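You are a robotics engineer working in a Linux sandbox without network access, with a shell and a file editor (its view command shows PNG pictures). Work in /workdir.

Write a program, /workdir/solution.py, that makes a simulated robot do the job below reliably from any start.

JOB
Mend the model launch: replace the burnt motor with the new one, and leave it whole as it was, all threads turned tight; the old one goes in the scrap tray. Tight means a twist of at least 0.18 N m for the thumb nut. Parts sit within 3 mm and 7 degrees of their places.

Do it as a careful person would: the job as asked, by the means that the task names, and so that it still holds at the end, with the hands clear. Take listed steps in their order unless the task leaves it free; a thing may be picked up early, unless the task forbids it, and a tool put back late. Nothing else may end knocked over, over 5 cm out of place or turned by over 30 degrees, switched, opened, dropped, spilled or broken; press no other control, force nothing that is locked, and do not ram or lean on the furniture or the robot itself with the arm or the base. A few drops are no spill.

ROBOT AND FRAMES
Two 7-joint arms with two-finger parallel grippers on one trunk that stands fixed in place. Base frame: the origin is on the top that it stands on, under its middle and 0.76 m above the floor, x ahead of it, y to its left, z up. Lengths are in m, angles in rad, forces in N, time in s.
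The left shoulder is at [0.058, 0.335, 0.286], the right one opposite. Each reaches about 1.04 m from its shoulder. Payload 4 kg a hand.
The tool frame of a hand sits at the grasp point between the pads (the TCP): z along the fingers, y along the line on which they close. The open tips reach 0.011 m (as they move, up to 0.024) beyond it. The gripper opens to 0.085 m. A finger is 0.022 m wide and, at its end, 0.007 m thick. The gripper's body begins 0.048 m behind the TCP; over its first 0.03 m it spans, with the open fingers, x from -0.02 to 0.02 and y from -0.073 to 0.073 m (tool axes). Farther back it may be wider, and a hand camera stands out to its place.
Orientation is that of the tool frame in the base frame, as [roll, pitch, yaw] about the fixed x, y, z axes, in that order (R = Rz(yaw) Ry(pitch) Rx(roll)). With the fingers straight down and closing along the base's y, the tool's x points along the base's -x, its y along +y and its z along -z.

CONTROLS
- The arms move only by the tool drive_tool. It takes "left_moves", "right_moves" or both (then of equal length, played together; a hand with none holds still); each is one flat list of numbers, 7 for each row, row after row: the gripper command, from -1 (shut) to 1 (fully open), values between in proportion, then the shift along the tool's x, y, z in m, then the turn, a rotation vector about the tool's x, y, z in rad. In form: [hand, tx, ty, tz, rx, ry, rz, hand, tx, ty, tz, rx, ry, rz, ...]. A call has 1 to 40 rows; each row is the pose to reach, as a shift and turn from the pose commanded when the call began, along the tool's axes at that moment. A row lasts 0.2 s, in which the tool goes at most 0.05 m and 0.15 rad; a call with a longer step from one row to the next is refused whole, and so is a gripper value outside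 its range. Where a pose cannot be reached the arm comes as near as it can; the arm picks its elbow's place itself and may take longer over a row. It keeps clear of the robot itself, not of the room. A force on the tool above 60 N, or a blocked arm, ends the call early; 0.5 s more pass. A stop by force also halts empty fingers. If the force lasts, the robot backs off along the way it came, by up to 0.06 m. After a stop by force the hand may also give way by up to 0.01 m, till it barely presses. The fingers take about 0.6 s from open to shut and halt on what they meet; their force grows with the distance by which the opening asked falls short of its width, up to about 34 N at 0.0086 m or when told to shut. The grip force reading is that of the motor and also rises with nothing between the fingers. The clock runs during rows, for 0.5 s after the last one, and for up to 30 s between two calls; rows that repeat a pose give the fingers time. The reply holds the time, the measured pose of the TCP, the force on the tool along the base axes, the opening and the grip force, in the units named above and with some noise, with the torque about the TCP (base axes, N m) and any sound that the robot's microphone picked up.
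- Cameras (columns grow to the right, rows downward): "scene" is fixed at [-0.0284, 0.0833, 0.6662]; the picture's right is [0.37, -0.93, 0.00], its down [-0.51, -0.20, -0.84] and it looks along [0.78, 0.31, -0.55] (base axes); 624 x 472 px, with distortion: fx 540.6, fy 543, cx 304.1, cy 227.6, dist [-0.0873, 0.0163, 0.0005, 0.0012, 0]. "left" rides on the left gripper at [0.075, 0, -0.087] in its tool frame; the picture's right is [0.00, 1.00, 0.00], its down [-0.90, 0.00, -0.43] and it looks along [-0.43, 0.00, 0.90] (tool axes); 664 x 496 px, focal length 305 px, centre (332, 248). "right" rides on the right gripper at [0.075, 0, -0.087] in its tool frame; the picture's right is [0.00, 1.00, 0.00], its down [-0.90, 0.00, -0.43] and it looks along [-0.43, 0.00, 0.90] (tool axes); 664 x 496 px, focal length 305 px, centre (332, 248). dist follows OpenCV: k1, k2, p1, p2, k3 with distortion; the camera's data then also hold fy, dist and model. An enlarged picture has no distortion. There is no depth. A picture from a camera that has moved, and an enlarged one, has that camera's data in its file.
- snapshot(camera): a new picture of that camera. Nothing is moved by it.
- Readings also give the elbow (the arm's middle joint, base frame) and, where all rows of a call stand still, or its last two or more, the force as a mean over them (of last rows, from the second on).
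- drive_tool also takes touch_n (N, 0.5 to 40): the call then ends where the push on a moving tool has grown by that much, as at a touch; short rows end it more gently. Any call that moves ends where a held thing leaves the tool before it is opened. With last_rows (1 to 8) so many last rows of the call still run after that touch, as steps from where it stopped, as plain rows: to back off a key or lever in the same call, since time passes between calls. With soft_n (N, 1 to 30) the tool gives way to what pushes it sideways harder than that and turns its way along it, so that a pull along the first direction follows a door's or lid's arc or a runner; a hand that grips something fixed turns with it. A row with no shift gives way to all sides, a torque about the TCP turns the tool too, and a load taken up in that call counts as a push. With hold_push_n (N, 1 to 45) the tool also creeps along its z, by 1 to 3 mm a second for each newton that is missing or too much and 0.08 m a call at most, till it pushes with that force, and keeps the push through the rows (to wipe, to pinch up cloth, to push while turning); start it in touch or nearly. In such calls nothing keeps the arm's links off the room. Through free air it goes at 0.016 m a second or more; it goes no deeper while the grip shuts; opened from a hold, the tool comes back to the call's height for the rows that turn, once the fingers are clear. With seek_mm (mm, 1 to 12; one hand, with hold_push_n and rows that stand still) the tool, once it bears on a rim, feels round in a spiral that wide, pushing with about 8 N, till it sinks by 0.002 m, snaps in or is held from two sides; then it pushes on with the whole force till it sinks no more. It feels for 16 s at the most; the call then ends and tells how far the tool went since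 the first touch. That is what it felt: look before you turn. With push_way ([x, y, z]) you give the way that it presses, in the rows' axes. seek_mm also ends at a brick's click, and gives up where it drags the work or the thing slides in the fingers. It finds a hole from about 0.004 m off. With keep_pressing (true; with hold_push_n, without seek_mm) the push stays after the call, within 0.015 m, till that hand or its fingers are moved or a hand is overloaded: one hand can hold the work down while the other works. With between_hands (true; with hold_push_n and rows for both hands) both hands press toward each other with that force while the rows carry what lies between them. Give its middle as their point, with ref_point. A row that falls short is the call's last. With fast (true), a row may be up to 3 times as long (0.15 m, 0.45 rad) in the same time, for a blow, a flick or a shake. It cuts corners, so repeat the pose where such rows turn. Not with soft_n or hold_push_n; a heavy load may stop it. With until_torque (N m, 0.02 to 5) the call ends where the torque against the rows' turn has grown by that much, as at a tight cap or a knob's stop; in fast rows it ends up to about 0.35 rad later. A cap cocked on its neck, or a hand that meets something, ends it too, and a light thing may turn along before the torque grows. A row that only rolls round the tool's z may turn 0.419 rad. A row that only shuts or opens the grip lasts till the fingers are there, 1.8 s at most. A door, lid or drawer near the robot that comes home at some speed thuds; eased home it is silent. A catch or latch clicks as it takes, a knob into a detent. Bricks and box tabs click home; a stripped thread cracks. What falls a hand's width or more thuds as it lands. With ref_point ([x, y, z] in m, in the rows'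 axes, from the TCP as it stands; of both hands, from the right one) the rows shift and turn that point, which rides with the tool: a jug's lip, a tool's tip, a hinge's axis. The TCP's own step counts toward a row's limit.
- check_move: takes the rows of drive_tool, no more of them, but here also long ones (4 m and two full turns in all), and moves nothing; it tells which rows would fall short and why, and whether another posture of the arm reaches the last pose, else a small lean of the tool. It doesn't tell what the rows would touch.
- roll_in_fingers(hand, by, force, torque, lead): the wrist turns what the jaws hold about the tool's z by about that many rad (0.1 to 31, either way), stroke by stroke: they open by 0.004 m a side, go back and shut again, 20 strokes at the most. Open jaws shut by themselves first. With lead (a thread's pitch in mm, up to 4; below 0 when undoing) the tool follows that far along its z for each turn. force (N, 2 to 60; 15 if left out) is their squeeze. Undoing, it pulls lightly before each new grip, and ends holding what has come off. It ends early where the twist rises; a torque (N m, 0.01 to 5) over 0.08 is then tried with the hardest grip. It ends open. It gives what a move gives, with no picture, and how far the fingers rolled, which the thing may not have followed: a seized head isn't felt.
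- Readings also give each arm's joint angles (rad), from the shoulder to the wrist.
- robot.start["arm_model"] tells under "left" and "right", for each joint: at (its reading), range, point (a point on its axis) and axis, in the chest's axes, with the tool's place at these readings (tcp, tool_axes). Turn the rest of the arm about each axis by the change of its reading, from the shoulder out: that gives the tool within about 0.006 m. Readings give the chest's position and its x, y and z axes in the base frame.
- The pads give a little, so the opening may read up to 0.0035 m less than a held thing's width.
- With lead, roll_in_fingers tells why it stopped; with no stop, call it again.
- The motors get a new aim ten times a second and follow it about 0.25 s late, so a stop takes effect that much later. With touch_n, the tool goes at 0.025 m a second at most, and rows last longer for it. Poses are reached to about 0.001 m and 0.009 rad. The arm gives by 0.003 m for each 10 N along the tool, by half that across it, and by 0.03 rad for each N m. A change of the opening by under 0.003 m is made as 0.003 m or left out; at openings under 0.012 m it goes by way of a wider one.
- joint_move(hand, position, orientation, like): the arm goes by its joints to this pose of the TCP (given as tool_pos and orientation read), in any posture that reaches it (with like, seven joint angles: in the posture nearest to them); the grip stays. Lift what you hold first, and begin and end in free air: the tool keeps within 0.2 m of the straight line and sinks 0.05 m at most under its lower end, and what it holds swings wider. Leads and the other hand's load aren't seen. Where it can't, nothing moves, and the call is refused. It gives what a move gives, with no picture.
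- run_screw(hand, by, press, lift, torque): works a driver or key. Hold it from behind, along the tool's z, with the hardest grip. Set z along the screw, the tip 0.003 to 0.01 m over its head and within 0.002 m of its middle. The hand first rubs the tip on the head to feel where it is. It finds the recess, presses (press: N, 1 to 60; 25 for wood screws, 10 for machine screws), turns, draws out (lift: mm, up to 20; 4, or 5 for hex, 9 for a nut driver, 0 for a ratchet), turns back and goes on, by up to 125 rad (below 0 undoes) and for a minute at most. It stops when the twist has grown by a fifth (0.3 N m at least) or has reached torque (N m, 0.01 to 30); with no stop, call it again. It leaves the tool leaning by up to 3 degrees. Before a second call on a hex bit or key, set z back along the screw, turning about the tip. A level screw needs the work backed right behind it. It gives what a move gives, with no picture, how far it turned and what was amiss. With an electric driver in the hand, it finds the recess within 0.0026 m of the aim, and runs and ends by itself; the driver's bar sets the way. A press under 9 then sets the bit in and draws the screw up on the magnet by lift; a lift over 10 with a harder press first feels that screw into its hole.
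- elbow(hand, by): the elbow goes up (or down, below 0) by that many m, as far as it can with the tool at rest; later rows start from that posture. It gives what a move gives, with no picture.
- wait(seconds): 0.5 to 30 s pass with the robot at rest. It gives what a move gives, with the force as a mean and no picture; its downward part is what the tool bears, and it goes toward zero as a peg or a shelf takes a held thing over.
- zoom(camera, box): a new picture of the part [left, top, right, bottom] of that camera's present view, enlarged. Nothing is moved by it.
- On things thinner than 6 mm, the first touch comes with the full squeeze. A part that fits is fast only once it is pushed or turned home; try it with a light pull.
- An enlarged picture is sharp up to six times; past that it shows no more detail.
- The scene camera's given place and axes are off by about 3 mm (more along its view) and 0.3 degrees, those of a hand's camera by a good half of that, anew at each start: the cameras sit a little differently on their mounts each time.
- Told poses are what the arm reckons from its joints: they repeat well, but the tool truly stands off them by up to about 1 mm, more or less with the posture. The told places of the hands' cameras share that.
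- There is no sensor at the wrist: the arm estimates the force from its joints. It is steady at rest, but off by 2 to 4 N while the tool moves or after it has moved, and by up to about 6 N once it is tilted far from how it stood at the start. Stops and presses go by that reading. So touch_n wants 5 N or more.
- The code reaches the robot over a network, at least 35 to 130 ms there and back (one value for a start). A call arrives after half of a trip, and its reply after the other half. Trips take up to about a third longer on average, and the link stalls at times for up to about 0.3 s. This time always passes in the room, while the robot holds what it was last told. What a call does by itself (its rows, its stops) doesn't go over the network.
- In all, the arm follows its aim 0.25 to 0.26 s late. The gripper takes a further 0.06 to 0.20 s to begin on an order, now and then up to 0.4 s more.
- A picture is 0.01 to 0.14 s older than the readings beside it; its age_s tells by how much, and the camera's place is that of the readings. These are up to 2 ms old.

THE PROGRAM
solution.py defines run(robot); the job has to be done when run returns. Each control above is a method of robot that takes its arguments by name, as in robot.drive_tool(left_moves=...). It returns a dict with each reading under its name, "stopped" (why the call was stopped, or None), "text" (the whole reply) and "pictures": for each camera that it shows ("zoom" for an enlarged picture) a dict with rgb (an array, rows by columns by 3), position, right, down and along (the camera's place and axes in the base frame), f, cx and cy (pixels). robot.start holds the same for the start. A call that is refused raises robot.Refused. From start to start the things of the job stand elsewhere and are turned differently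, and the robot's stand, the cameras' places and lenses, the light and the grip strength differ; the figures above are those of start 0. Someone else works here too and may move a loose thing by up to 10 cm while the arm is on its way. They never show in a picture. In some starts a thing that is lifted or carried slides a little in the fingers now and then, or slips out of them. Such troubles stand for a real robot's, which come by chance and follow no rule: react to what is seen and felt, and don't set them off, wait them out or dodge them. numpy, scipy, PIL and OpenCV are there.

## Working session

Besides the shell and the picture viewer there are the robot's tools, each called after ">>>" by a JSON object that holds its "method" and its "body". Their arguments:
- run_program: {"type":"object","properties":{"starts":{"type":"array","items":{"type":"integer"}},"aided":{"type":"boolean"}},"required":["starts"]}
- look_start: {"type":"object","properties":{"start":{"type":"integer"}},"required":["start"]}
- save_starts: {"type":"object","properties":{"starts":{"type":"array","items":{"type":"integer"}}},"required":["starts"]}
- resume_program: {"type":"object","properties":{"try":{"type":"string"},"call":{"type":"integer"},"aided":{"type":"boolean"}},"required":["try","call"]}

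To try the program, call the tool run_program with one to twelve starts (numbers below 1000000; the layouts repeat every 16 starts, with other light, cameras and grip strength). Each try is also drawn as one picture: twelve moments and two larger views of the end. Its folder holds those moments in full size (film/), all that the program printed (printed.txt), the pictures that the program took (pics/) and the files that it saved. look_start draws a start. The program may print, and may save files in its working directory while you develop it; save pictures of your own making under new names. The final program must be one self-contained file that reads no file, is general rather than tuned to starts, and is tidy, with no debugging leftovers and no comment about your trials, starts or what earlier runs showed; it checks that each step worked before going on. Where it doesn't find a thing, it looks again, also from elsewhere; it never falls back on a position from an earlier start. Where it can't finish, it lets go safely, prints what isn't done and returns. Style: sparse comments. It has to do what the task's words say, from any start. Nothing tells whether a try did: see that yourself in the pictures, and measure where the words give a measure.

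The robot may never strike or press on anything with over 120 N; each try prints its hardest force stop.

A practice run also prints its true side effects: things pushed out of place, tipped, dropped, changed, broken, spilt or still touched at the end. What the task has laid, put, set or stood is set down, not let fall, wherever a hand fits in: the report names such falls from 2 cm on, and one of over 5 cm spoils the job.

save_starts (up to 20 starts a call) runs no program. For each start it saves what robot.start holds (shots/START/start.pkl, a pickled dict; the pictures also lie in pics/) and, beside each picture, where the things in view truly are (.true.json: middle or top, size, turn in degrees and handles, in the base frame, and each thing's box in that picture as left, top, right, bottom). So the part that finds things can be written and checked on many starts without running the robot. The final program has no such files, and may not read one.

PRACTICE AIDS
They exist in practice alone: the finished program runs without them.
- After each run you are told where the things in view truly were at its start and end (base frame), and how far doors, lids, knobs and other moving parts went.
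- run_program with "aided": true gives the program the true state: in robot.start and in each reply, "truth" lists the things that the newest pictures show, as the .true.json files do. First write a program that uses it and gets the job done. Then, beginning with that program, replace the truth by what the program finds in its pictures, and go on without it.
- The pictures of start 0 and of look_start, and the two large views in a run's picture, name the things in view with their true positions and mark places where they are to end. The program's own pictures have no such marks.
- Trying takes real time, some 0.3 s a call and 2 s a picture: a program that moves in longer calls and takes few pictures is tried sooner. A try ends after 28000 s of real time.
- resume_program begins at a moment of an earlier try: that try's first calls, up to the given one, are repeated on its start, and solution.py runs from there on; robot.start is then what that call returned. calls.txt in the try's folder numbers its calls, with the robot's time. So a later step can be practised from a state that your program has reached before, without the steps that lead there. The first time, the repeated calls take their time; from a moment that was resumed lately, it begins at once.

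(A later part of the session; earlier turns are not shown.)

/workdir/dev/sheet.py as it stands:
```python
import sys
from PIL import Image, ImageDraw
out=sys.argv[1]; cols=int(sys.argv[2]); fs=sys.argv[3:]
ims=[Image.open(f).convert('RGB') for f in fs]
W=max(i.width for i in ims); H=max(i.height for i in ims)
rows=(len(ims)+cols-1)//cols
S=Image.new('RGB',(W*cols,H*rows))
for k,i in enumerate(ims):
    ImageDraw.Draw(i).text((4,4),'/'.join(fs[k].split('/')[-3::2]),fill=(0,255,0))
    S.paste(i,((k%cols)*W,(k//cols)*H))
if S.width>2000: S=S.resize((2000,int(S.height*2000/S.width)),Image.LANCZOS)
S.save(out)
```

View /tmp/s1.png

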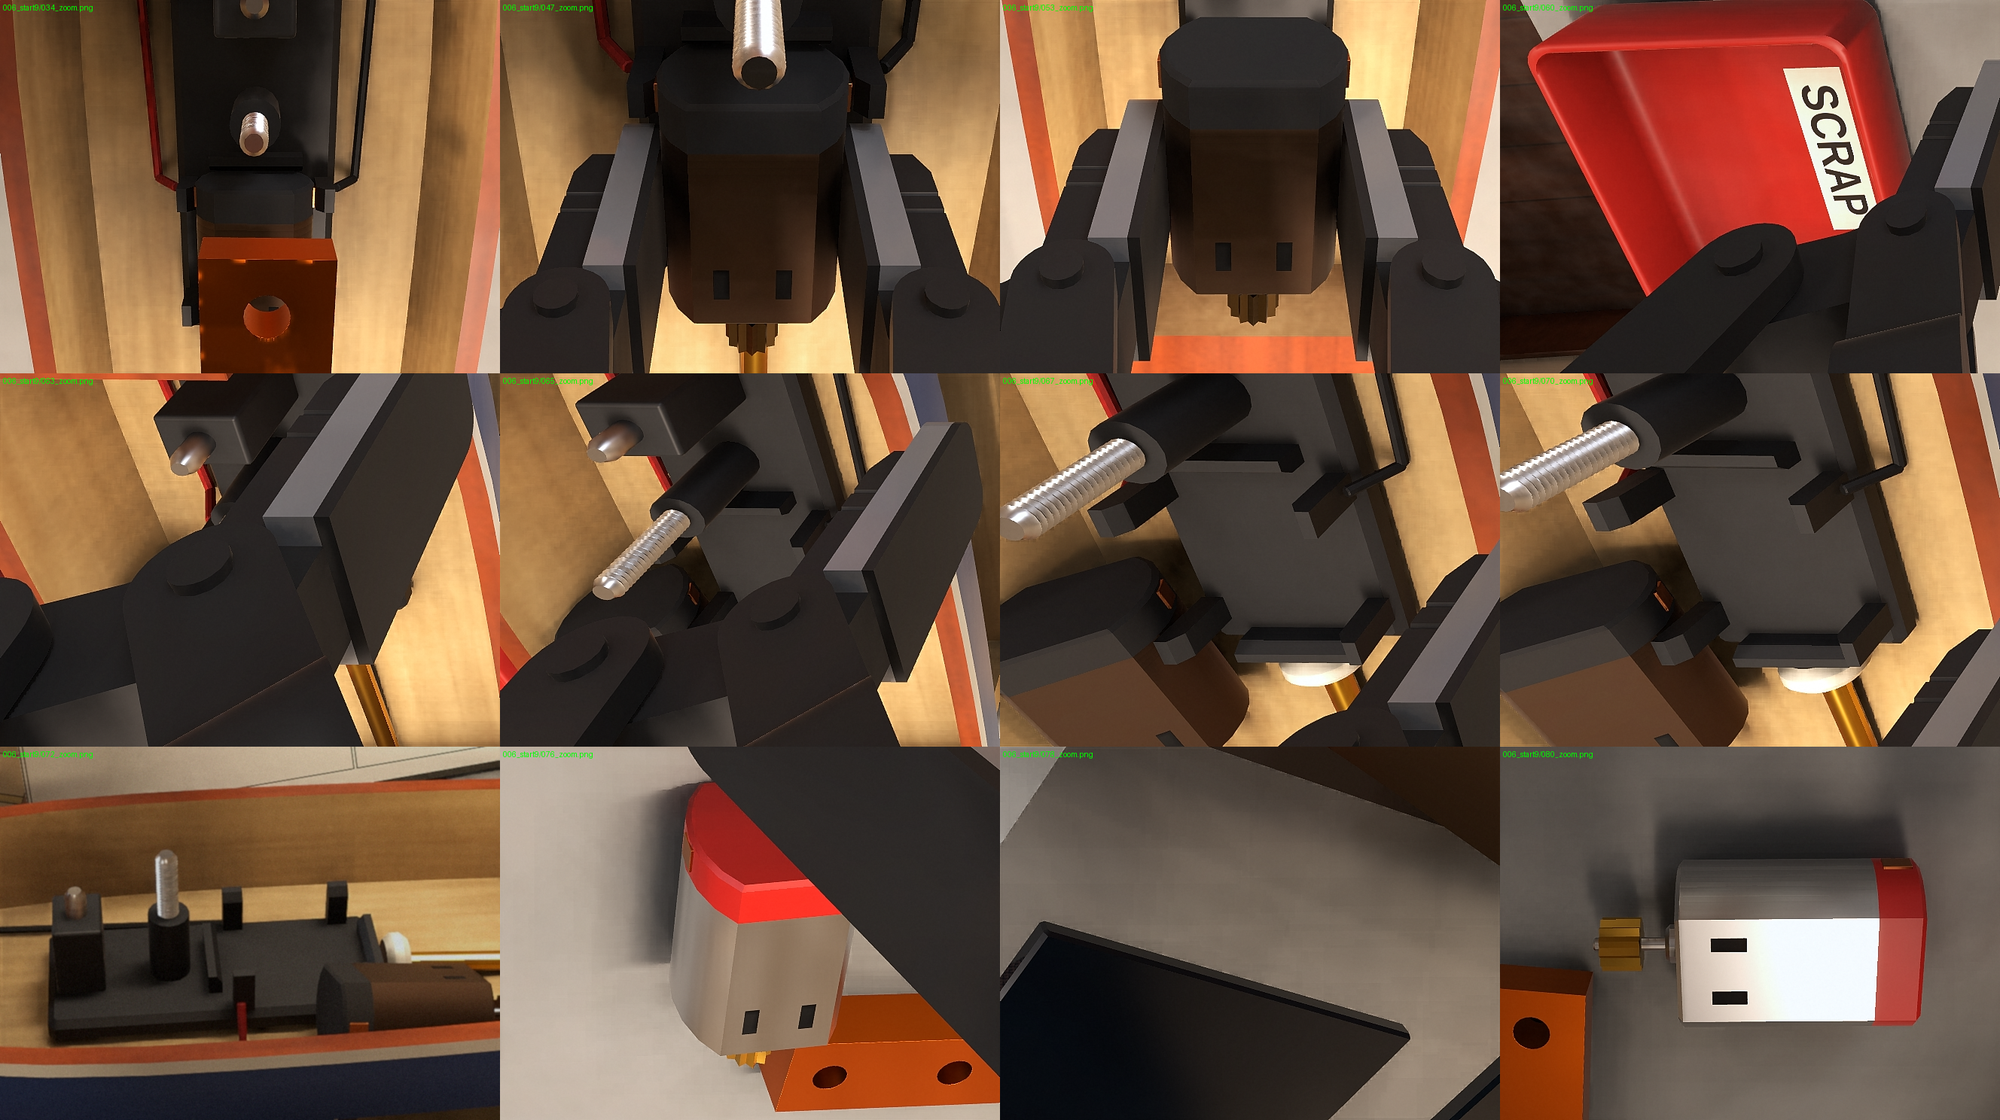

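```bash
cd /workdir; python3 dev/sheet.py /tmp/s1.png 3 runs/002_start9/pics/{001_zoom,004_left,008_left,009_zoom,012_left,016_left}.png runs/003_start9/pics/{002_zoom,009_left,013_left}.png
```

```text
(no output)
```

View /tmp/s1.png

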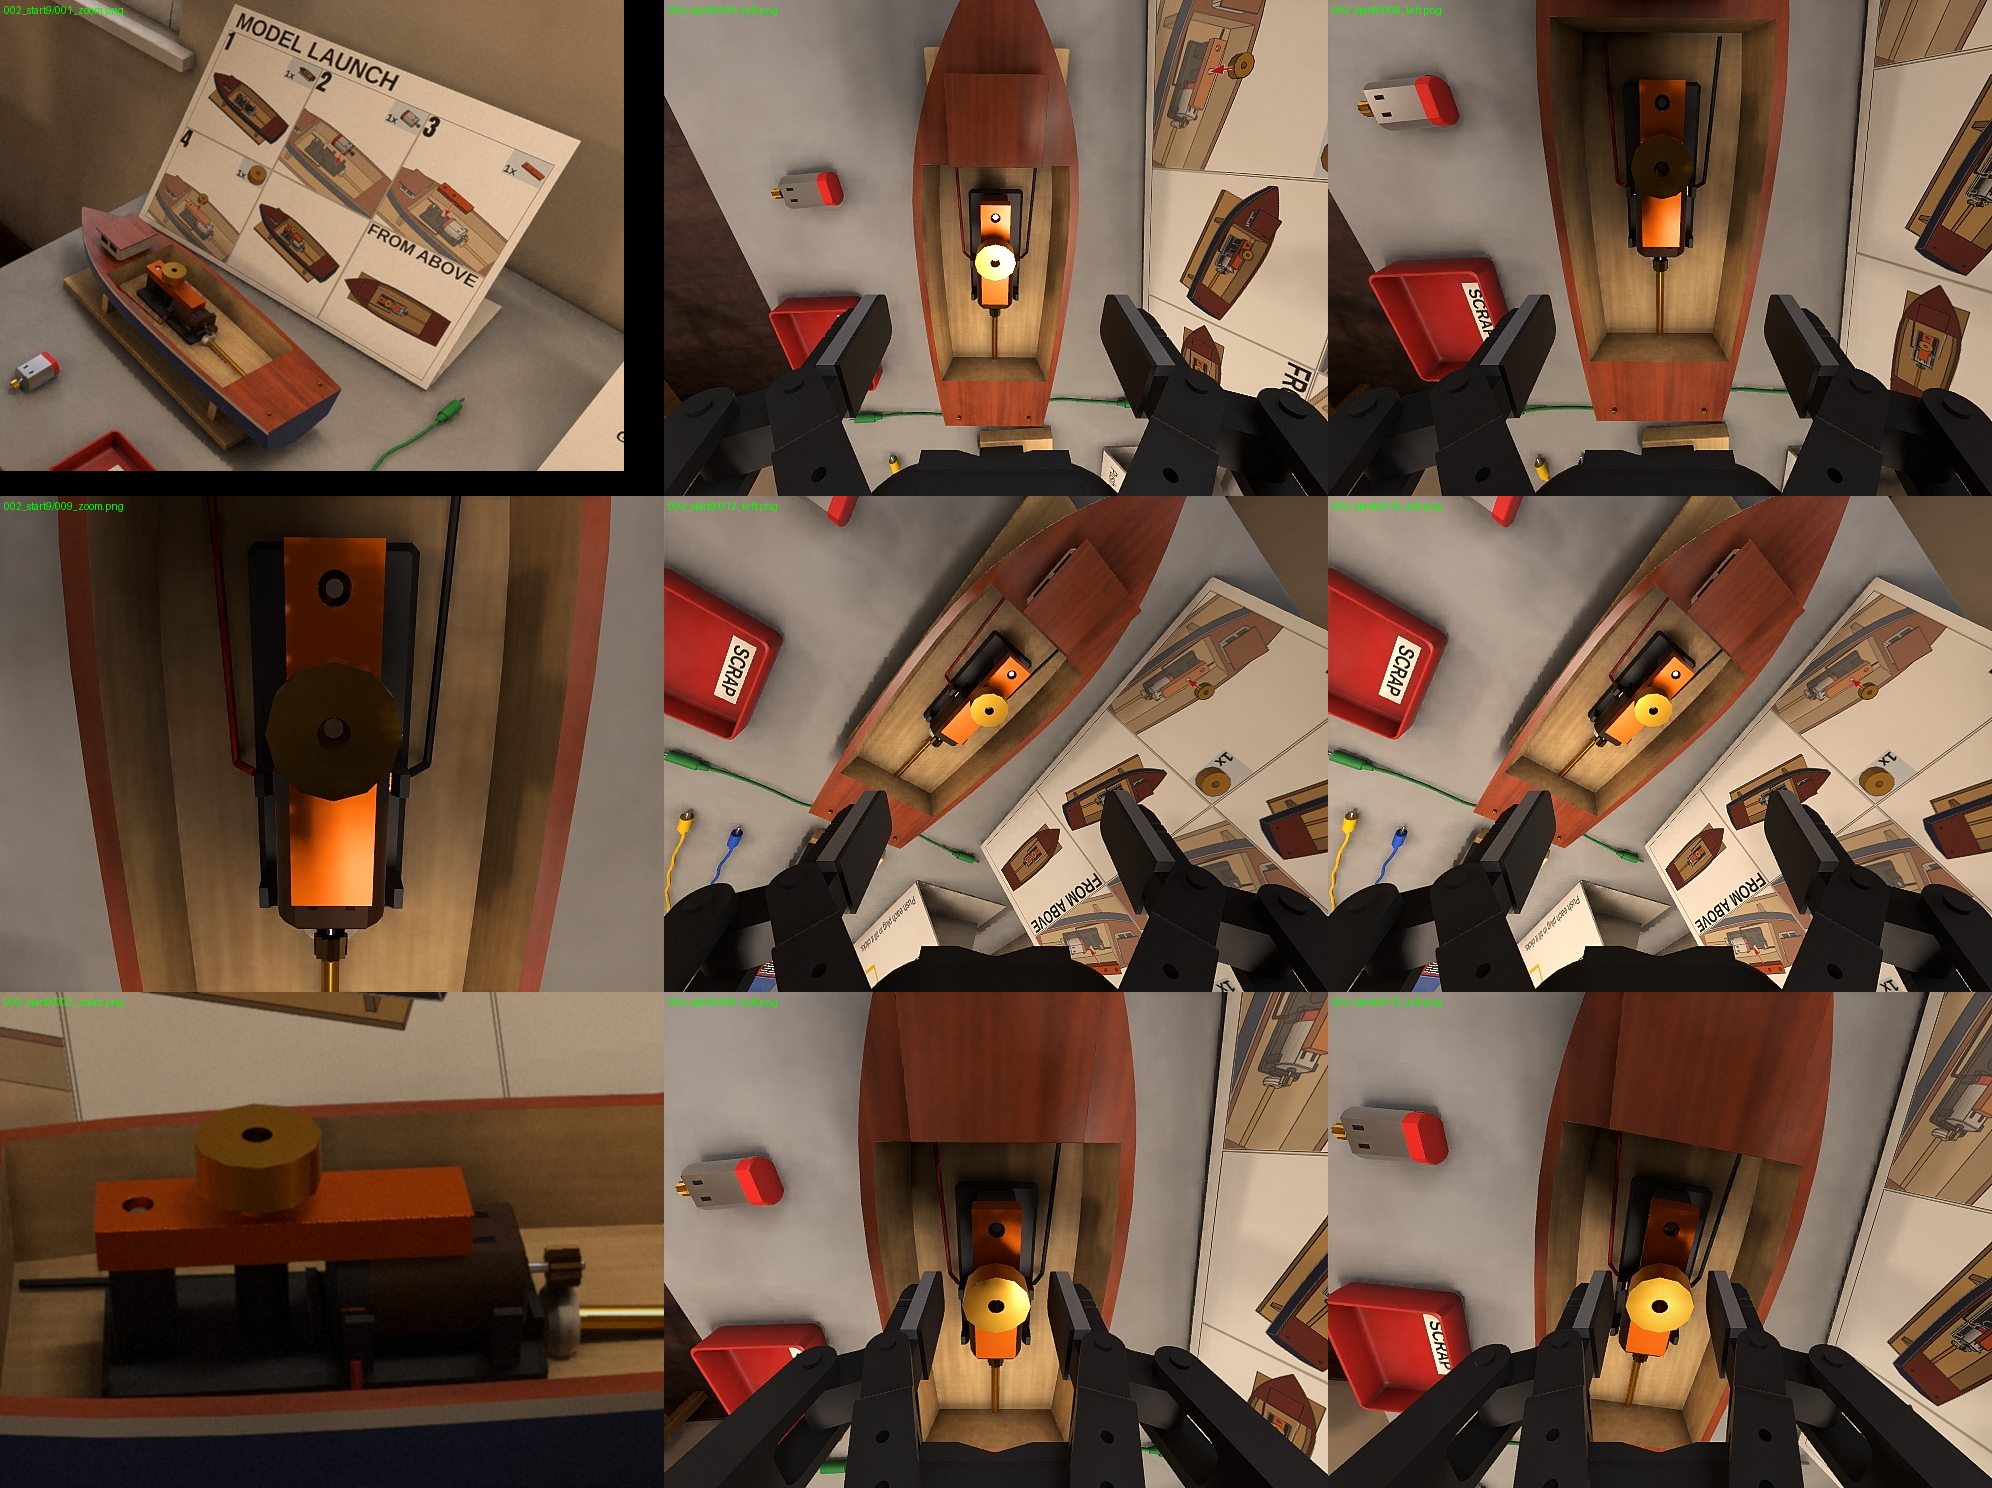

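```bash
cd /workdir; for s in 32 34 71 78; do grep -A1 -E "^(turned in [89]|turned in 1|wait|open t)" runs/012_start$s/log.txt | grep -E "^(turned|wait|open)" | tail -4 | cut -c1-200; tail -8 runs/012_start$s/log.txt | cut -c1-420; echo; done; ls runs/012_start32; cat runs/012_start32/printed.txt | head
```

```text
turned in 8 t 245.8 pos [0.7209, 0.4798, 0.091] ori [3.141, -0.002, -2.89] F [0.8, -1.7, 0.1] T [0.3, -0.08, -0.03] w 0.0269 gf 18.6 stop None
turned in 9 t 256.6 pos [0.7218, 0.4792, 0.0912] ori [3.142, 0.004, -0.862] F [0.0, -1.5, 0.8] T [0.34, 0.07, 0.03] w 0.0255 gf 15.6 stop stopped in row 7 (left hand): the torque grew by the amount as
wait t 258.2 pos [0.7217, 0.4792, 0.0912] ori [3.142, 0.004, -0.86] F [-0.2, -1.6, -0.1] T [0.33, 0.03, 0.05] w 0.0255 gf 17.7 stop None
open t 261.6 pos [0.7217, 0.4792, 0.0919] ori [3.142, 0.004, -0.86] F [0.3, -1.6, 0.0] T [0.31, 0.06, -0.06] w 0.0364 gf 0.0 stop None
wait t 258.2 pos [0.7217, 0.4792, 0.0912] ori [3.142, 0.004, -0.86] F [-0.2, -1.6, -0.1] T [0.33, 0.03, 0.05] w 0.0255 gf 17.7 stop None
       q [-0.335, 1.127, -0.387, 0.712, 0.361, 1.349, 0.939]
open t 261.6 pos [0.7217, 0.4792, 0.0919] ori [3.142, 0.004, -0.86] F [0.3, -1.6, 0.0] T [0.31, 0.06, -0.06] w 0.0364 gf 0.0 stop None
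       q [-0.335, 1.127, -0.387, 0.712, 0.361, 1.351, 0.939]
roll t 273.1 pos [0.722, 0.4789, 0.0919] ori [3.14, 0.005, -0.899] F [1.4, -1.8, 0.3] T [0.4, 0.16, 0.1] w 0.0381 gf 0.0 stop the twist at the wrist rose to the torque asked for
       q [-0.333, 1.129, -0.387, 0.705, 0.36, 1.356, 0.979]
       thumb nut ([0.721, 0.48, 0.075], 60.0, 0)
   | fingers rolled: 0.035 | strokes: 2 | stopped: the twist at the wrist rose to the torque asked for

turned in 1 t 208.5 pos [0.7346, 0.4524, 0.0953] ori [-3.141, -0.002, -2.564] F [-1.9, -0.7, 0.0] T [-0.3, 0.32, -0.1] w 0.0265 gf 20.0 stop None
turned in 8 t 294.0 pos [0.7345, 0.4524, 0.0909] ori [-3.141, 0.002, -2.197] F [0.2, -0.1, 0.0] T [-0.27, 0.02, 0.04] w 0.0269 gf 20.4 stop stopped in row 11 (left hand): the torque grew by the amount
wait t 295.6 pos [0.7345, 0.4524, 0.0909] ori [-3.142, 0.002, -2.195] F [0.3, -0.4, 0.0] T [-0.22, 0.04, 0.04] w 0.0269 gf 20.5 stop None
open t 298.5 pos [0.7344, 0.4524, 0.0908] ori [-3.142, 0.002, -2.195] F [0.1, -0.3, 0.0] T [-0.21, 0.04, 0.04] w 0.0357 gf 0.1 stop None
       q [-0.36, 1.201, -0.714, 0.656, 0.667, 1.426, 2.142]
open t 298.5 pos [0.7344, 0.4524, 0.0908] ori [-3.142, 0.002, -2.195] F [0.1, -0.3, 0.0] T [-0.21, 0.04, 0.04] w 0.0357 gf 0.1 stop None
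       q [-0.36, 1.201, -0.714, 0.656, 0.667, 1.426, 2.142]
roll t 322.1 pos [0.7349, 0.4525, 0.091] ori [-3.138, 0.002, -0.456] F [-0.2, 0.5, 0.0] T [-0.2, 0.21, 0.01] w 0.0401 gf 0.1 stop the twist at the wrist rose to the torque asked for
       q [-0.276, 1.148, -0.356, 0.658, 0.333, 1.372, 0.513]
       thumb nut ([0.735, 0.453, 0.075], 176.0, 0)
       burnt motor ([0.779, 0.454, 0.045], 2.0, 0)
   | fingers rolled: 1.379 | strokes: 3 | stopped: the twist at the wrist rose to the torque asked for

turned in 9 t 303.4 pos [0.7208, 0.4954, 0.0921] ori [3.142, 0.002, -2.536] F [0.6, 0.4, -1.5] T [0.03, -0.41, 0.0] w 0.0269 gf 20.3 stop None
turned in 10 t 311.4 pos [0.7201, 0.4952, 0.0921] ori [3.14, 0.003, 1.606] F [0.9, 0.3, 1.5] T [0.05, -0.13, -0.2] w 0.0257 gf 18.1 stop stopped in row 1 (left hand): the torque grew by the amount ask
wait t 313.0 pos [0.7201, 0.4952, 0.0921] ori [3.139, 0.002, 1.602] F [0.8, 0.3, 1.3] T [0.16, -0.04, -0.14] w 0.0257 gf 20.3 stop None
open t 315.5 pos [0.7199, 0.4949, 0.0927] ori [3.139, 0.002, 1.602] F [-0.8, -0.4, 0.3] T [0.15, -0.27, -0.3] w 0.0355 gf 0.1 stop None
wait t 313.0 pos [0.7201, 0.4952, 0.0921] ori [3.139, 0.002, 1.602] F [0.8, 0.3, 1.3] T [0.16, -0.04, -0.14] w 0.0257 gf 20.3 stop None
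       q [-0.026, 1.157, 0.766, 0.735, -0.7, 1.426, -1.087]
open t 315.5 pos [0.7199, 0.4949, 0.0927] ori [3.139, 0.002, 1.602] F [-0.8, -0.4, 0.3] T [0.15, -0.27, -0.3] w 0.0355 gf 0.1 stop None
       q [-0.026, 1.157, 0.766, 0.735, -0.698, 1.428, -1.087]
roll t 326.8 pos [0.7202, 0.4949, 0.0922] ori [-3.142, 0.002, 1.599] F [-1.8, 0.8, -0.2] T [-0.21, -0.5, -0.16] w 0.0389 gf 0.0 stop the twist at the wrist rose to the torque asked for
       q [-0.03, 1.155, 0.754, 0.731, -0.686, 1.426, -1.089]
       thumb nut ([0.72, 0.495, 0.075], 159.0, 0)
   | fingers rolled: 0.0 | strokes: 2 | stopped: the twist at the wrist rose to the torque asked for

turned in 8 t 295.7 pos [0.7143, 0.5034, 0.0926] ori [3.141, 0.0, -2.684] F [1.4, -2.2, -0.9] T [0.31, 0.18, 0.02] w 0.0267 gf 20.9 stop None
turned in 9 t 305.7 pos [0.7141, 0.5033, 0.092] ori [3.141, -0.004, 0.602] F [0.8, -2.1, 0.7] T [0.37, 0.1, 0.03] w 0.0264 gf 16.8 stop stopped in row 3 (left hand): the torque grew by the amount aske
wait t 307.3 pos [0.7141, 0.5033, 0.092] ori [3.141, -0.004, 0.606] F [1.2, -1.8, 0.7] T [0.39, 0.08, 0.06] w 0.0264 gf 17.0 stop None
open t 310.0 pos [0.7141, 0.5033, 0.092] ori [3.141, -0.004, 0.606] F [0.5, -2.3, 0.7] T [0.41, 0.1, 0.1] w 0.0357 gf 0.0 stop None
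       q [-0.188, 1.086, 0.229, 0.75, -0.208, 1.318, -0.257]
open t 310.0 pos [0.7141, 0.5033, 0.092] ori [3.141, -0.004, 0.606] F [0.5, -2.3, 0.7] T [0.41, 0.1, 0.1] w 0.0357 gf 0.0 stop None
       q [-0.188, 1.086, 0.229, 0.75, -0.208, 1.318, -0.257]
roll t 321.7 pos [0.7143, 0.5033, 0.0919] ori [3.14, -0.002, 0.438] F [-0.6, -0.6, 0.0] T [0.22, -0.04, -0.02] w 0.0397 gf 0.2 stop the twist at the wrist rose to the torque asked for
       q [-0.199, 1.086, 0.195, 0.749, -0.178, 1.318, -0.101]
       thumb nut ([0.714, 0.503, 0.075], 145.0, 0)
       burnt motor ([0.757, 0.499, 0.045], -5.0, 0)
   | fingers rolled: 0.035 | strokes: 2 | stopped: the twist at the wrist rose to the torque asked for

calls.txt
film
film.png
log.txt
pics
printed.txt
solution.py
```

```bash
cd /workdir; for s in 32 33 34 39 46 48 49 55 62 64 71 78; do echo "$s: $(grep -E 'RuntimeError|Refused|Error' runs/011_start$s/log.txt | tail -1 | cut -c1-150)"; done; grep -B6 -A12 "left the tool" runs/011_start*/log.txt | grep -v "^--" | cut -c1-260 | sed 's/runs.011_//; s/log.txt//' | grep -E "left the tool|motor|nut" | head -50
```

```text
32: RuntimeError: lost nut up
33: RuntimeError: reach
34: RuntimeError: stop
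39: RuntimeError: reach
46: RuntimeError: reach
48: 
49: RuntimeError: stop
55: RuntimeError: reach
62: RuntimeError: reach
64: RuntimeError: reach
71: RuntimeError: lost nut up
78: RuntimeError: stop
start34/-over thumb nut t 541.2 pos [0.7104, 0.2404, 0.0513] ori [-3.138, -0.004, 0.035] F [1.4, 0.9, 0.2] T [-0.33, 0.1, -0.17] w 0.0452 gf 0.0 stop None
start34/-at thumb nut t 543.4 pos [0.7103, 0.24, 0.0065] ori [-3.138, -0.004, 0.035] F [1.8, -1.3, 1.1] T [0.0, 0.29, -0.07] w 0.0452 gf 0.0 stop None
start34/-grip thumb nut t 545.5 pos [0.7105, 0.24, 0.0064] ori [-3.138, -0.005, 0.035] F [1.8, -1.2, 1.2] T [0.01, 0.32, -0.07] w 0.0269 gf 34.6 stop None
start34/-       thumb nut ([0.711, 0.24, -0.012], -50.0, 1)
start34/-lift thumb nut t 546.9 pos [0.7105, 0.2403, 0.0318] ori [-3.138, -0.005, 0.035] F [1.6, -0.6, -0.4] T [-0.14, 0.12, -0.12] w 0.0269 gf 34.7 stop None
start34/-       thumb nut ([0.711, 0.24, 0.014], -50.0, 1)
start34/:OFF left want [0.711 0.24  0.125] got [0.7103 0.2401 0.1005] [0.152, 1.011, 0.038, 0.88, -0.031, 1.246, -0.155] stopped in row 4 (left hand): the held thing left the tool; the commanded pose is now the measured one
start34/:   | stopped in row 4 (left hand): the held thing left the tool; the commanded pose is now the measured one
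start34/-    pick('thumb nut', 0, 0.007, lambda: yb, 0.045, 0.0267)
start49/-left burnt motor t 447.4 pos [0.8254, 0.2747, 0.1237] ori [-3.073, -0.298, -0.309] F [-0.7, -1.9, -1.0] T [0.28, -0.09, 0.19] w 0.0423 gf 0.1 stop None
start49/-       burnt motor ([0.837, 0.271, -0.004], -20.0, 0)
start49/-over new motor t 453.8 pos [0.6048, 0.2884, 0.054] ori [3.14, 0.003, 1.15] F [-0.2, -0.6, 0.2] T [0.02, -0.09, 0.22] w 0.0464 gf 0.0 stop None
start49/-at new motor t 455.9 pos [0.6045, 0.2879, 0.0088] ori [3.14, 0.003, 1.15] F [-1.3, 0.6, -0.4] T [-0.25, -0.16, 0.2] w 0.0464 gf 0.0 stop None
start49/-grip new motor t 457.9 pos [0.6046, 0.2879, 0.0091] ori [3.14, 0.003, 1.15] F [-1.3, 0.9, 0.0] T [-0.31, -0.11, 0.2] w 0.0299 gf 41.8 stop None
start49/-       new motor ([0.607, 0.294, -0.008], 66.0, 0)
start49/:OFF left want [0.6052 0.2876 0.035 ] got [0.6045 0.2883 0.0345] [0.208, 0.864, 0.236, 1.482, -0.248, 0.826, -1.031] stopped in row 4 (left hand): the held thing left the tool; the commanded pose is now the measured one
start49/:   | stopped in row 4 (left hand): the held thing left the tool; the commanded pose is now the measured one
start49/-    pick('new motor', -0.007, 0.010, lambda: wrap(Y('new motor')-np.pi), 0.046, 0.03, 0)
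start78/-grip burnt motor t 571.5 pos [0.7454, 0.4988, 0.065] ori [-3.131, -0.035, -0.082] F [0.4, -0.9, 0.2] T [0.04, 0.22, -0.05] w 0.0301 gf 35.9 stop None
start78/-       burnt motor ([0.754, 0.498, 0.046], -4.0, 0)
start78/-lift burnt motor t 572.9 pos [0.745, 0.4992, 0.0891] ori [-3.129, -0.033, -0.082] F [1.0, -0.8, -2.2] T [-0.05, 0.26, -0.02] w 0.0301 gf 35.6 stop None
start78/-       burnt motor ([0.754, 0.499, 0.07], -4.0, 0)
start78/-up burnt motor t 573.9 pos [0.7448, 0.4993, 0.1253] ori [-3.129, -0.033, -0.082] F [1.6, -1.3, -1.3] T [0.23, 0.24, 0.04] w 0.0301 gf 35.5 stop None
start78/-       burnt motor ([0.753, 0.499, 0.106], -4.0, 0)
start78/:OFF left want [0.8864 0.333  0.125 ] got [0.7977 0.4374 0.1248] [-0.166, 1.086, -0.038, 0.66, 0.014, 1.187, 0.23] stopped in row 4 (left hand): the held thing left the tool; the commanded pose is now the measured one
start78/:   | stopped in row 4 (left hand): the held thing left the tool; the commanded pose is now the measured one
start78/-    put('burnt motor', xy(tr,0) - 0.024*np.sin(an)*np.array([1,0,0]), 0.018, yb, 0.03, an)
```

```bash
mkdir -p /workdir/src && cd /workdir && cat > src/a_head.py <<'EOF'
"""Replaces the burnt motor of the model launch, with the left arm and its camera.

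Poses are 4 x 4 matrices in the base frame. Shapes are written in millimetres and kept in metres.
"""
import itertools

import cv2
import numpy as np
from numpy.lib.stride_tricks import sliding_window_view
from scipy.spatial.transform import Rotation

X, Y, Z = np.eye(3)
MM = 1e-3
DEG = np.pi / 180


class Trouble(Exception):
    """A step did not go as planned."""


class Dropped(Trouble):
    """The part is no longer in the fingers."""


# ---------------------------------------------------------------- poses

def rot(vector):
    return Rotation.from_rotvec(vector).as_matrix()


def rotvec(matrix):
    return Rotation.from_matrix(matrix[:3, :3]).as_rotvec()


def pose(position=(0, 0, 0), turn=np.eye(3)):
    T = np.eye(4)
    T[:3, :3], T[:3, 3] = turn, position
    return T


def inv(T):
    return pose(-T[:3, :3].T @ T[:3, 3], T[:3, :3].T)


def apply(T, points):
    return np.asarray(points) @ T[:3, :3].T + T[:3, 3]


def unit(v):
    return v / np.maximum(np.linalg.norm(v, axis=-1, keepdims=True), 1e-12)


def angle(a, b):
    return float(np.arccos(np.clip(unit(a) @ unit(b), -1, 1)))


def wrap(a):
    return (a + np.pi) % (2 * np.pi) - np.pi


def heading(T):
    return float(np.arctan2(T[1, 0], T[0, 0]))


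def swing(a, b):
    """The shortest rotation that takes direction a to direction b, as a vector."""
    axis = np.cross(a, b)
    if np.linalg.norm(axis) < 1e-9:
        axis = np.cross(a, X if abs(a[0]) < 0.9 else Y)
    return unit(axis) * angle(a, b)


def raised(T, by):
    return pose(by * Z) @ T


def backed(T, by):
    return T @ pose(-by * Z)


def at_height(T, z):
    return raised(T, z - T[2, 3])

EOF
cat > /tmp/hand_draft.py <<'EOF'
# ---------------------------------------------------------------- the arm

SHOULDER = np.array([0.058, 0.335, 0.286])
WRIST_TO_TCP = 0.31
WRIST_REACH = 0.722
TWIST_LIMIT = 155 * DEG
FULL_OPENING = 0.085
DOWN = np.diag([1.0, -1.0, -1.0])


def tool_pose(position, yaw, lean=(0, 0, 0)):
    """Fingers down with the camera on the side given by yaw, then leant by a level rotation vector."""
    return pose(position, rot(lean) @ rot(yaw * Z) @ DOWN)


def bearing(position):
    return float(np.arctan2(position[1] - SHOULDER[1], position[0] - SHOULDER[0]))


def lean_and_twist(T):
    """Twist is the yaw from the shoulder's bearing; the wrist's dead zone lies at half a turn."""
    lean = swing(-Z, T[:3, 2])
    return lean, wrap(heading(rot(-lean) @ T[:3, :3]) - bearing(backed(T, WRIST_TO_TCP)[:3, 3]))


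def stretch(T):
    return float(np.linalg.norm(backed(T, WRIST_TO_TCP)[:3, 3] - SHOULDER))


def reachable(T):
    return stretch(T) <= WRIST_REACH and abs(lean_and_twist(T)[1]) <= TWIST_LIMIT


def within_reach(T, pivot=None):
    """The pose, leant outward about the pivot by as little as the arm needs."""
    pivot = T[:3, 3] if pivot is None else pivot
    axis = rot(bearing(pivot) * Z) @ -Y
    for lean in np.arange(0, 60) * DEG:
        leant = pose(pivot, rot(axis * lean)) @ pose(-pivot) @ T
        if stretch(leant) <= WRIST_REACH - 0.005:
            break
    return leant


class Hand:
    def __init__(self, robot):
        self.robot = robot
        self.read(robot.start)
        self.aim = self.pose
        self.opening = FULL_OPENING

    def read(self, reply):
        self.reply = reply
        turn = Rotation.from_euler('xyz', reply['left_orientation']).as_matrix()
        self.pose = pose(reply['left_tool_pos'], turn)
        self.width = reply['left_gripper_width']
        self.force = np.array(reply['left_force'])
        return reply

    def drive(self, steps, **options):
        """Runs rows of (shift, turn) from the present aim. True if a touch or a torque ended them."""
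        grip = 2 * self.opening / FULL_OPENING - 1
        rows = [float(v) for shift, turn in steps for v in (grip, *shift, *turn)]
        reply = self.read(self.robot.drive_tool(left_moves=rows, **options))
        self.aim = self.aim @ pose(steps[-1][0], rot(steps[-1][1]))
        stopped = reply['stopped'] or ('out of reach' in reply['text'] and 'out of reach')
        if not stopped:
            return False
        self.aim = self.pose
        if 'left the tool' in stopped:
            raise Dropped('the part slipped out of the fingers')
        if 'asked' not in stopped:
            raise Trouble(stopped)
        return True

    def line(self, goal, step=0.04, **options):
        """Moves straight to the goal, twisting the way round that the wrist allows."""
        start = self.aim
        (lean0, twist0), (lean1, twist1) = lean_and_twist(start), lean_and_twist(goal)
        yaw0 = heading(rot(-lean0) @ start[:3, :3])
        spin = twist1 - twist0
        spin += wrap(heading(rot(-lean1) @ goal[:3, :3]) - yaw0 - spin)
        shift = goal[:3, 3] - start[:3, 3]
        turning = np.hypot(spin, np.linalg.norm(lean1 - lean0))
        count = int(max(np.linalg.norm(shift) / step, turning / 0.135)) + 1
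        path = [tool_pose(start[:3, 3] + s * shift, yaw0 + s * spin, lean0 + s * (lean1 - lean0))
                for s in np.arange(1, count + 1) / count]
        for piece in np.array_split(path, int(max(count / 40, turning / 2.8)) + 1):
            steps = inv(self.aim) @ piece
            if self.drive([(T[:3, 3], rotvec(T)) for T in steps], **options):
                return True
        return False

    def move(self, goal, step=0.04):
        """A move through free air; what the arm misses it by is taken out of later aims."""
        for _ in range(3):
            self.line(goal, step)
            miss = inv(self.aim) @ self.pose
            if np.linalg.norm(miss[:3, 3]) < 1.5 * MM and np.linalg.norm(rotvec(miss)) < 0.015:
                self.aim = self.aim @ pose(miss[:3, 3] / 2, rot(rotvec(miss) / 2))
                return
            self.aim = self.pose
        raise Trouble('the arm does not reach its aim')

    def set_opening(self, opening):
        self.opening = float(np.clip(opening, 0, FULL_OPENING))
        self.drive([(np.zeros(3), np.zeros(3))])

    def spin(self, by, **options):
        count = int(abs(by) / 0.415) + 1
        return self.drive([(np.zeros(3), by * i / count * Z) for i in range(1, count + 1)], **options)

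EOF
cat > dev/collect1.py <<'EOF'
import os, sys, json, pickle, traceback
CAM = pose([0.075,0,-0.087], np.array([[0,1,0],[-0.9026,0,-0.4305],[-0.4305,0,0.9026]]).T)
def run(robot):
    out = sys.stdout; sys.stdout = open('log.txt','w',buffering=1)
    try: job(robot)
    except Exception as e:
        traceback.print_exc(file=sys.stdout); print('FAIL', repr(e), file=out)
    sys.stdout = out
def job(robot):
    h = Hand(robot); TR = {}; DATA = []
    seed = int(abs(robot.start['pictures']['left']['rgb'].astype(int).sum())) % 100000; rng = np.random.default_rng(seed)
    print(os.getcwd(), seed)
    rd = h.read
    def read(r):
        rd(r)
        for t in r.get('truth', []): TR[t['name']] = t
        return r
    h.read = read; read(robot.start)
    def P(n): return np.array(TR[n].get('centre', TR[n].get('top')))
    def yaw(n): return TR[n]['yaw']*DEG
    def st(n): return (n, list(P(n)), TR[n]['yaw'], TR[n].get('tilt'))
    def boat(u, v, z):
        p = P('launch hull') + rot(yaw('launch hull')*Z) @ [u-0.0157, v, 0]; p[2] = z; return p
    def shot(tag, target=None, half=None):
        if half is None: r = robot.snapshot(camera='left'); pic = r['pictures']['left']
        else:
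            d = apply(inv(h.pose @ CAM), target); u, v = 332+305*d[0]/d[2], 248+305*d[1]/d[2]
            k = np.clip(305*half/d[2], 56, 331); u = np.clip(u, k, 664-k); v = np.clip(v, k*.747, 496-k*.747)
            r = robot.zoom(camera='left', box=[int(u-k), int(v-k*.747), int(u+k), int(v+k*.747)]); pic = r['pictures']['zoom']
        read(r)
        d = {k: v for k, v in pic.items() if k != 'rgb'}
        d.update(tag=tag, tool=h.pose, width=h.width, truth={k: dict(v) for k, v in TR.items()}, png=cv2.imencode('.png', pic['rgb'])[1])
        DATA.append(d); pickle.dump(DATA, open('data.pkl', 'wb'))
    def view(tag, eye, target, half=None):
        d = eye - target; a = bearing(target); y = a + np.clip(wrap(np.arctan2(d[1], d[0]) - a), -150*DEG, 150*DEG)
        T = tool_pose([0,0,0], y); T[:3,3] = eye - T[:3,:3] @ CAM[:3,3]
        h.move(within_reach(T, eye)); shot(tag, target, half)
    def overview(tag):
        h.move(tool_pose([0.61,0.43,0.33], np.pi/2)); shot(tag)
    def boat_views(tag, half=0.13):
        for name, (u, v, z) in dict(left=(0.04,0.07,0.27), aft=(0.11,0,0.26), right=(0.04,-0.10,0.26), bow=(-0.07,-0.02,0.26)).items():
            view(tag+' '+name, boat(u, v, z), boat(0.04,0,0.04), half)
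    def near_views(tag, p):
        for a in (-100, 0, 100):
            view(tag+' near%d' % a, p + rot((a*DEG+bearing(p))*Z) @ [0.07,0,0.24], p, 0.08)
    def free_spot():
        best = None
        for x in np.arange(0.55, 0.72, 0.01):
            for y in np.arange(0.24, 0.42, 0.01):
                p = np.array([x,y,0]); v = (rot(-yaw('launch hull')*Z) @ (p-P('launch hull')))[1]
                c = min([abs(v)-0.10, np.linalg.norm((p-P('scrap tray'))[:2])-0.085] + [np.linalg.norm((p-P(n))[:2])-0.06 for n in ('new motor','thumb nut','motor clamp')])
                if best is None or c > best[0]: best = (c, p)
        return best[1]
    def up(): h.move(within_reach(at_height(h.aim, 0.125)), 0.02)
    def pick(n, off, z, opening, pitch=0):
        y = yaw(n); p = P(n) + rot(y*Z) @ [off,0,0]; p[2] = z
        if abs(wrap(y - bearing(p))) > 140*DEG: y += np.pi
        T = within_reach(tool_pose(p, y), p - 0.02*Z); h.opening = opening
        h.move(within_reach(at_height(T, 0.13))); h.move(raised(T, 0.045)); shot('pre '+n, P(n), 0.06)
        if h.line(T, 0.005, touch_n=8): raise Trouble('blocked')
        h.set_opening(0); print('grip', n, h.width)
        if h.width < 0.01: raise Trouble('missed')
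    def after_drop(n):
        h.opening = FULL_OPENING; h.move(within_reach(raised(h.aim, 0.04))); read(robot.wait(seconds=2)); overview('drop %s over' % n); print('DROP', st(n))
        q = rot(-yaw('launch hull')*Z) @ (P(n) - P('launch hull'))
        if P(n)[2] < -0.1: return
        if abs(q[1]) < 0.06 and P(n)[2] > 0.02: boat_views('drop %s' % n)
        else: near_views('drop %s' % n, P(n))
    def carry(n, goal, z, drop):
        try:
            h.move(raised(h.aim, 0.025), 0.008); up(); shot('held '+n, apply(h.pose, [0,0,0.02]), 0.06)
            y = yaw('launch hull'); p0 = h.aim[:3,3].copy(); goal = np.array([goal[0], goal[1], 0.125])
            if drop:
                s = rng.uniform(0, 0.6) if n != 'new motor' else rng.uniform(0.5, 1)
                T = within_reach(tool_pose(p0 + s*(goal-p0), y + rng.normal()*0.1, rng.normal(size=3)*[0.15,0.15,0]))
                h.move(T); h.opening = h.width + 0.012
                h.line(pose(unit(goal-p0+1e-6)*0.02) @ T, 0.007)
                return after_drop(n)
            T = within_reach(tool_pose(goal, y)); h.move(T); h.move(at_height(T, z+0.015))
            h.line(at_height(T, z-0.01), 0.003, touch_n=6); h.set_opening(h.width+0.012); up()
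            h.opening = FULL_OPENING; near_views('parked '+n, P(n))
        except Dropped:
            print('SLIP', n); after_drop(n)
    geometry = seed % 4 == 0; print('geometry', geometry)
    overview('over')
    for w in (0.085, 0.045, 0.03):
        h.move(tool_pose(free_spot()+0.15*Z, 0)); h.set_opening(w); shot('fingers'); shot('fingers', apply(h.pose, [0,0,0]), w/2+0.025)
    h.opening = FULL_OPENING
    boat_views('whole', None)
    h.opening = 0.04
    h.move(within_reach(tool_pose(boat(0,0,0.14), yaw('launch hull')))); shot('pre nut', boat(0.02,0,0.05), 0.08)
    p = P('thumb nut'); p[2] = 0.094
    h.move(tool_pose(p, yaw('thumb nut')), 0.01); print('initial', st('thumb nut'))
    def roll(**kw):
        r = read(robot.roll_in_fingers(hand='left', **kw)); h.aim = h.pose; h.opening = h.width
        print('roll', kw, st('thumb nut'), st('launch hull'), ' | '.join(l for l in r['text'].split('\n') if not l.startswith(('right','chest','left','t:'))))
    h.set_opening(0); h.spin(-60*DEG); h.set_opening(0.036); print('loosened', st('thumb nut'))
    for tq in (0.1, 0.18, 0.25, 0.35, 0.5) + ((0.7, 1.0) if seed % 4 == 1 else ()):
        roll(by=2, force=20, lead=1.0, torque=tq)
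    p = P('thumb nut'); p[2] = 0.094
    y = yaw('launch hull'); y += wrap(12*(yaw('thumb nut') - y))/12
    h.opening = 0.036; h.move(tool_pose(p, y)); S = 240*DEG; h.spin(S/2)
    try:
        for k in range(14):
            h.set_opening(0 if k == 0 else 0.022); h.spin(-S); h.line(raised(h.aim, 0.00067*(k < 9)))
            if k >= 7:
                z0 = h.pose[2,3]; h.line(raised(h.aim, 0.003)); print('pull', k, h.pose[2,3]-z0, h.force, st('thumb nut'))
                if h.pose[2,3]-z0 > 0.002: break
                h.line(raised(h.aim, -0.003))
            h.set_opening(0.036); h.spin(S)
        h.set_opening(0)
        carry('thumb nut', free_spot(), 0.006, not geometry)
    except Dropped:
        print('SLIP nut'); after_drop('thumb nut')
    for n, off, z, opening, goal, zp in (('motor clamp', -0.002, 0.083, 0.036, free_spot, 0.006), ('burnt motor', -0.007, 0.064, 0.042, lambda: P('scrap tray'), 0.018), ('new motor', -0.007, 0.010, 0.046, lambda: boat(0.04,0,0), 0)):
        if n == 'new motor' and geometry:
            boat_views('empty', 0.08); boat_views('empty', None)
            for u, v, z2 in ((0.0,-0.22,0.22), (-0.2,-0.12,0.22), (0.1,-0.2,0.22)):
                e = boat(u, v, z2); t = boat(0,0,0.02); al = unit(t - e); ri = unit(np.cross(al, Z))
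                T = pose(e, np.array([ri, np.cross(al, ri), al]).T) @ inv(CAM)
                if reachable(T): h.move(T); shot('side')
            near_views('new', P(n)); break
        try:
            pick(n, off, z, opening); carry(n, goal(), zp, not geometry)
        except Trouble as e:
            print('skip', n, e); h.set_opening(h.width+0.01); up()
    overview('end')
EOF
cat src/a_head.py /tmp/hand_draft.py dev/collect1.py > solution.py; cp /tmp/hand_draft.py src/d_hand.py; python3 -c "
import solution as S, numpy as np
T=S.tool_pose([0.7,0.4,0.1],0.0); print(S.Rotation.from_matrix(T[:3,:3]).as_euler('xyz'), S.lean_and_twist(T), T[:3,0])
T=S.within_reach(S.tool_pose([0.85,0.3,0.1],0.0)); print(T[:3,2], S.stretch(T))"
```

```text
[3.14159265 0.         0.        ] (array([ 0., -0.,  0.]), -0.10090226790239543) [1. 0. 0.]
[ 0.2753686  -0.01216907 -0.9612617 ] 0.7161363244854949
```

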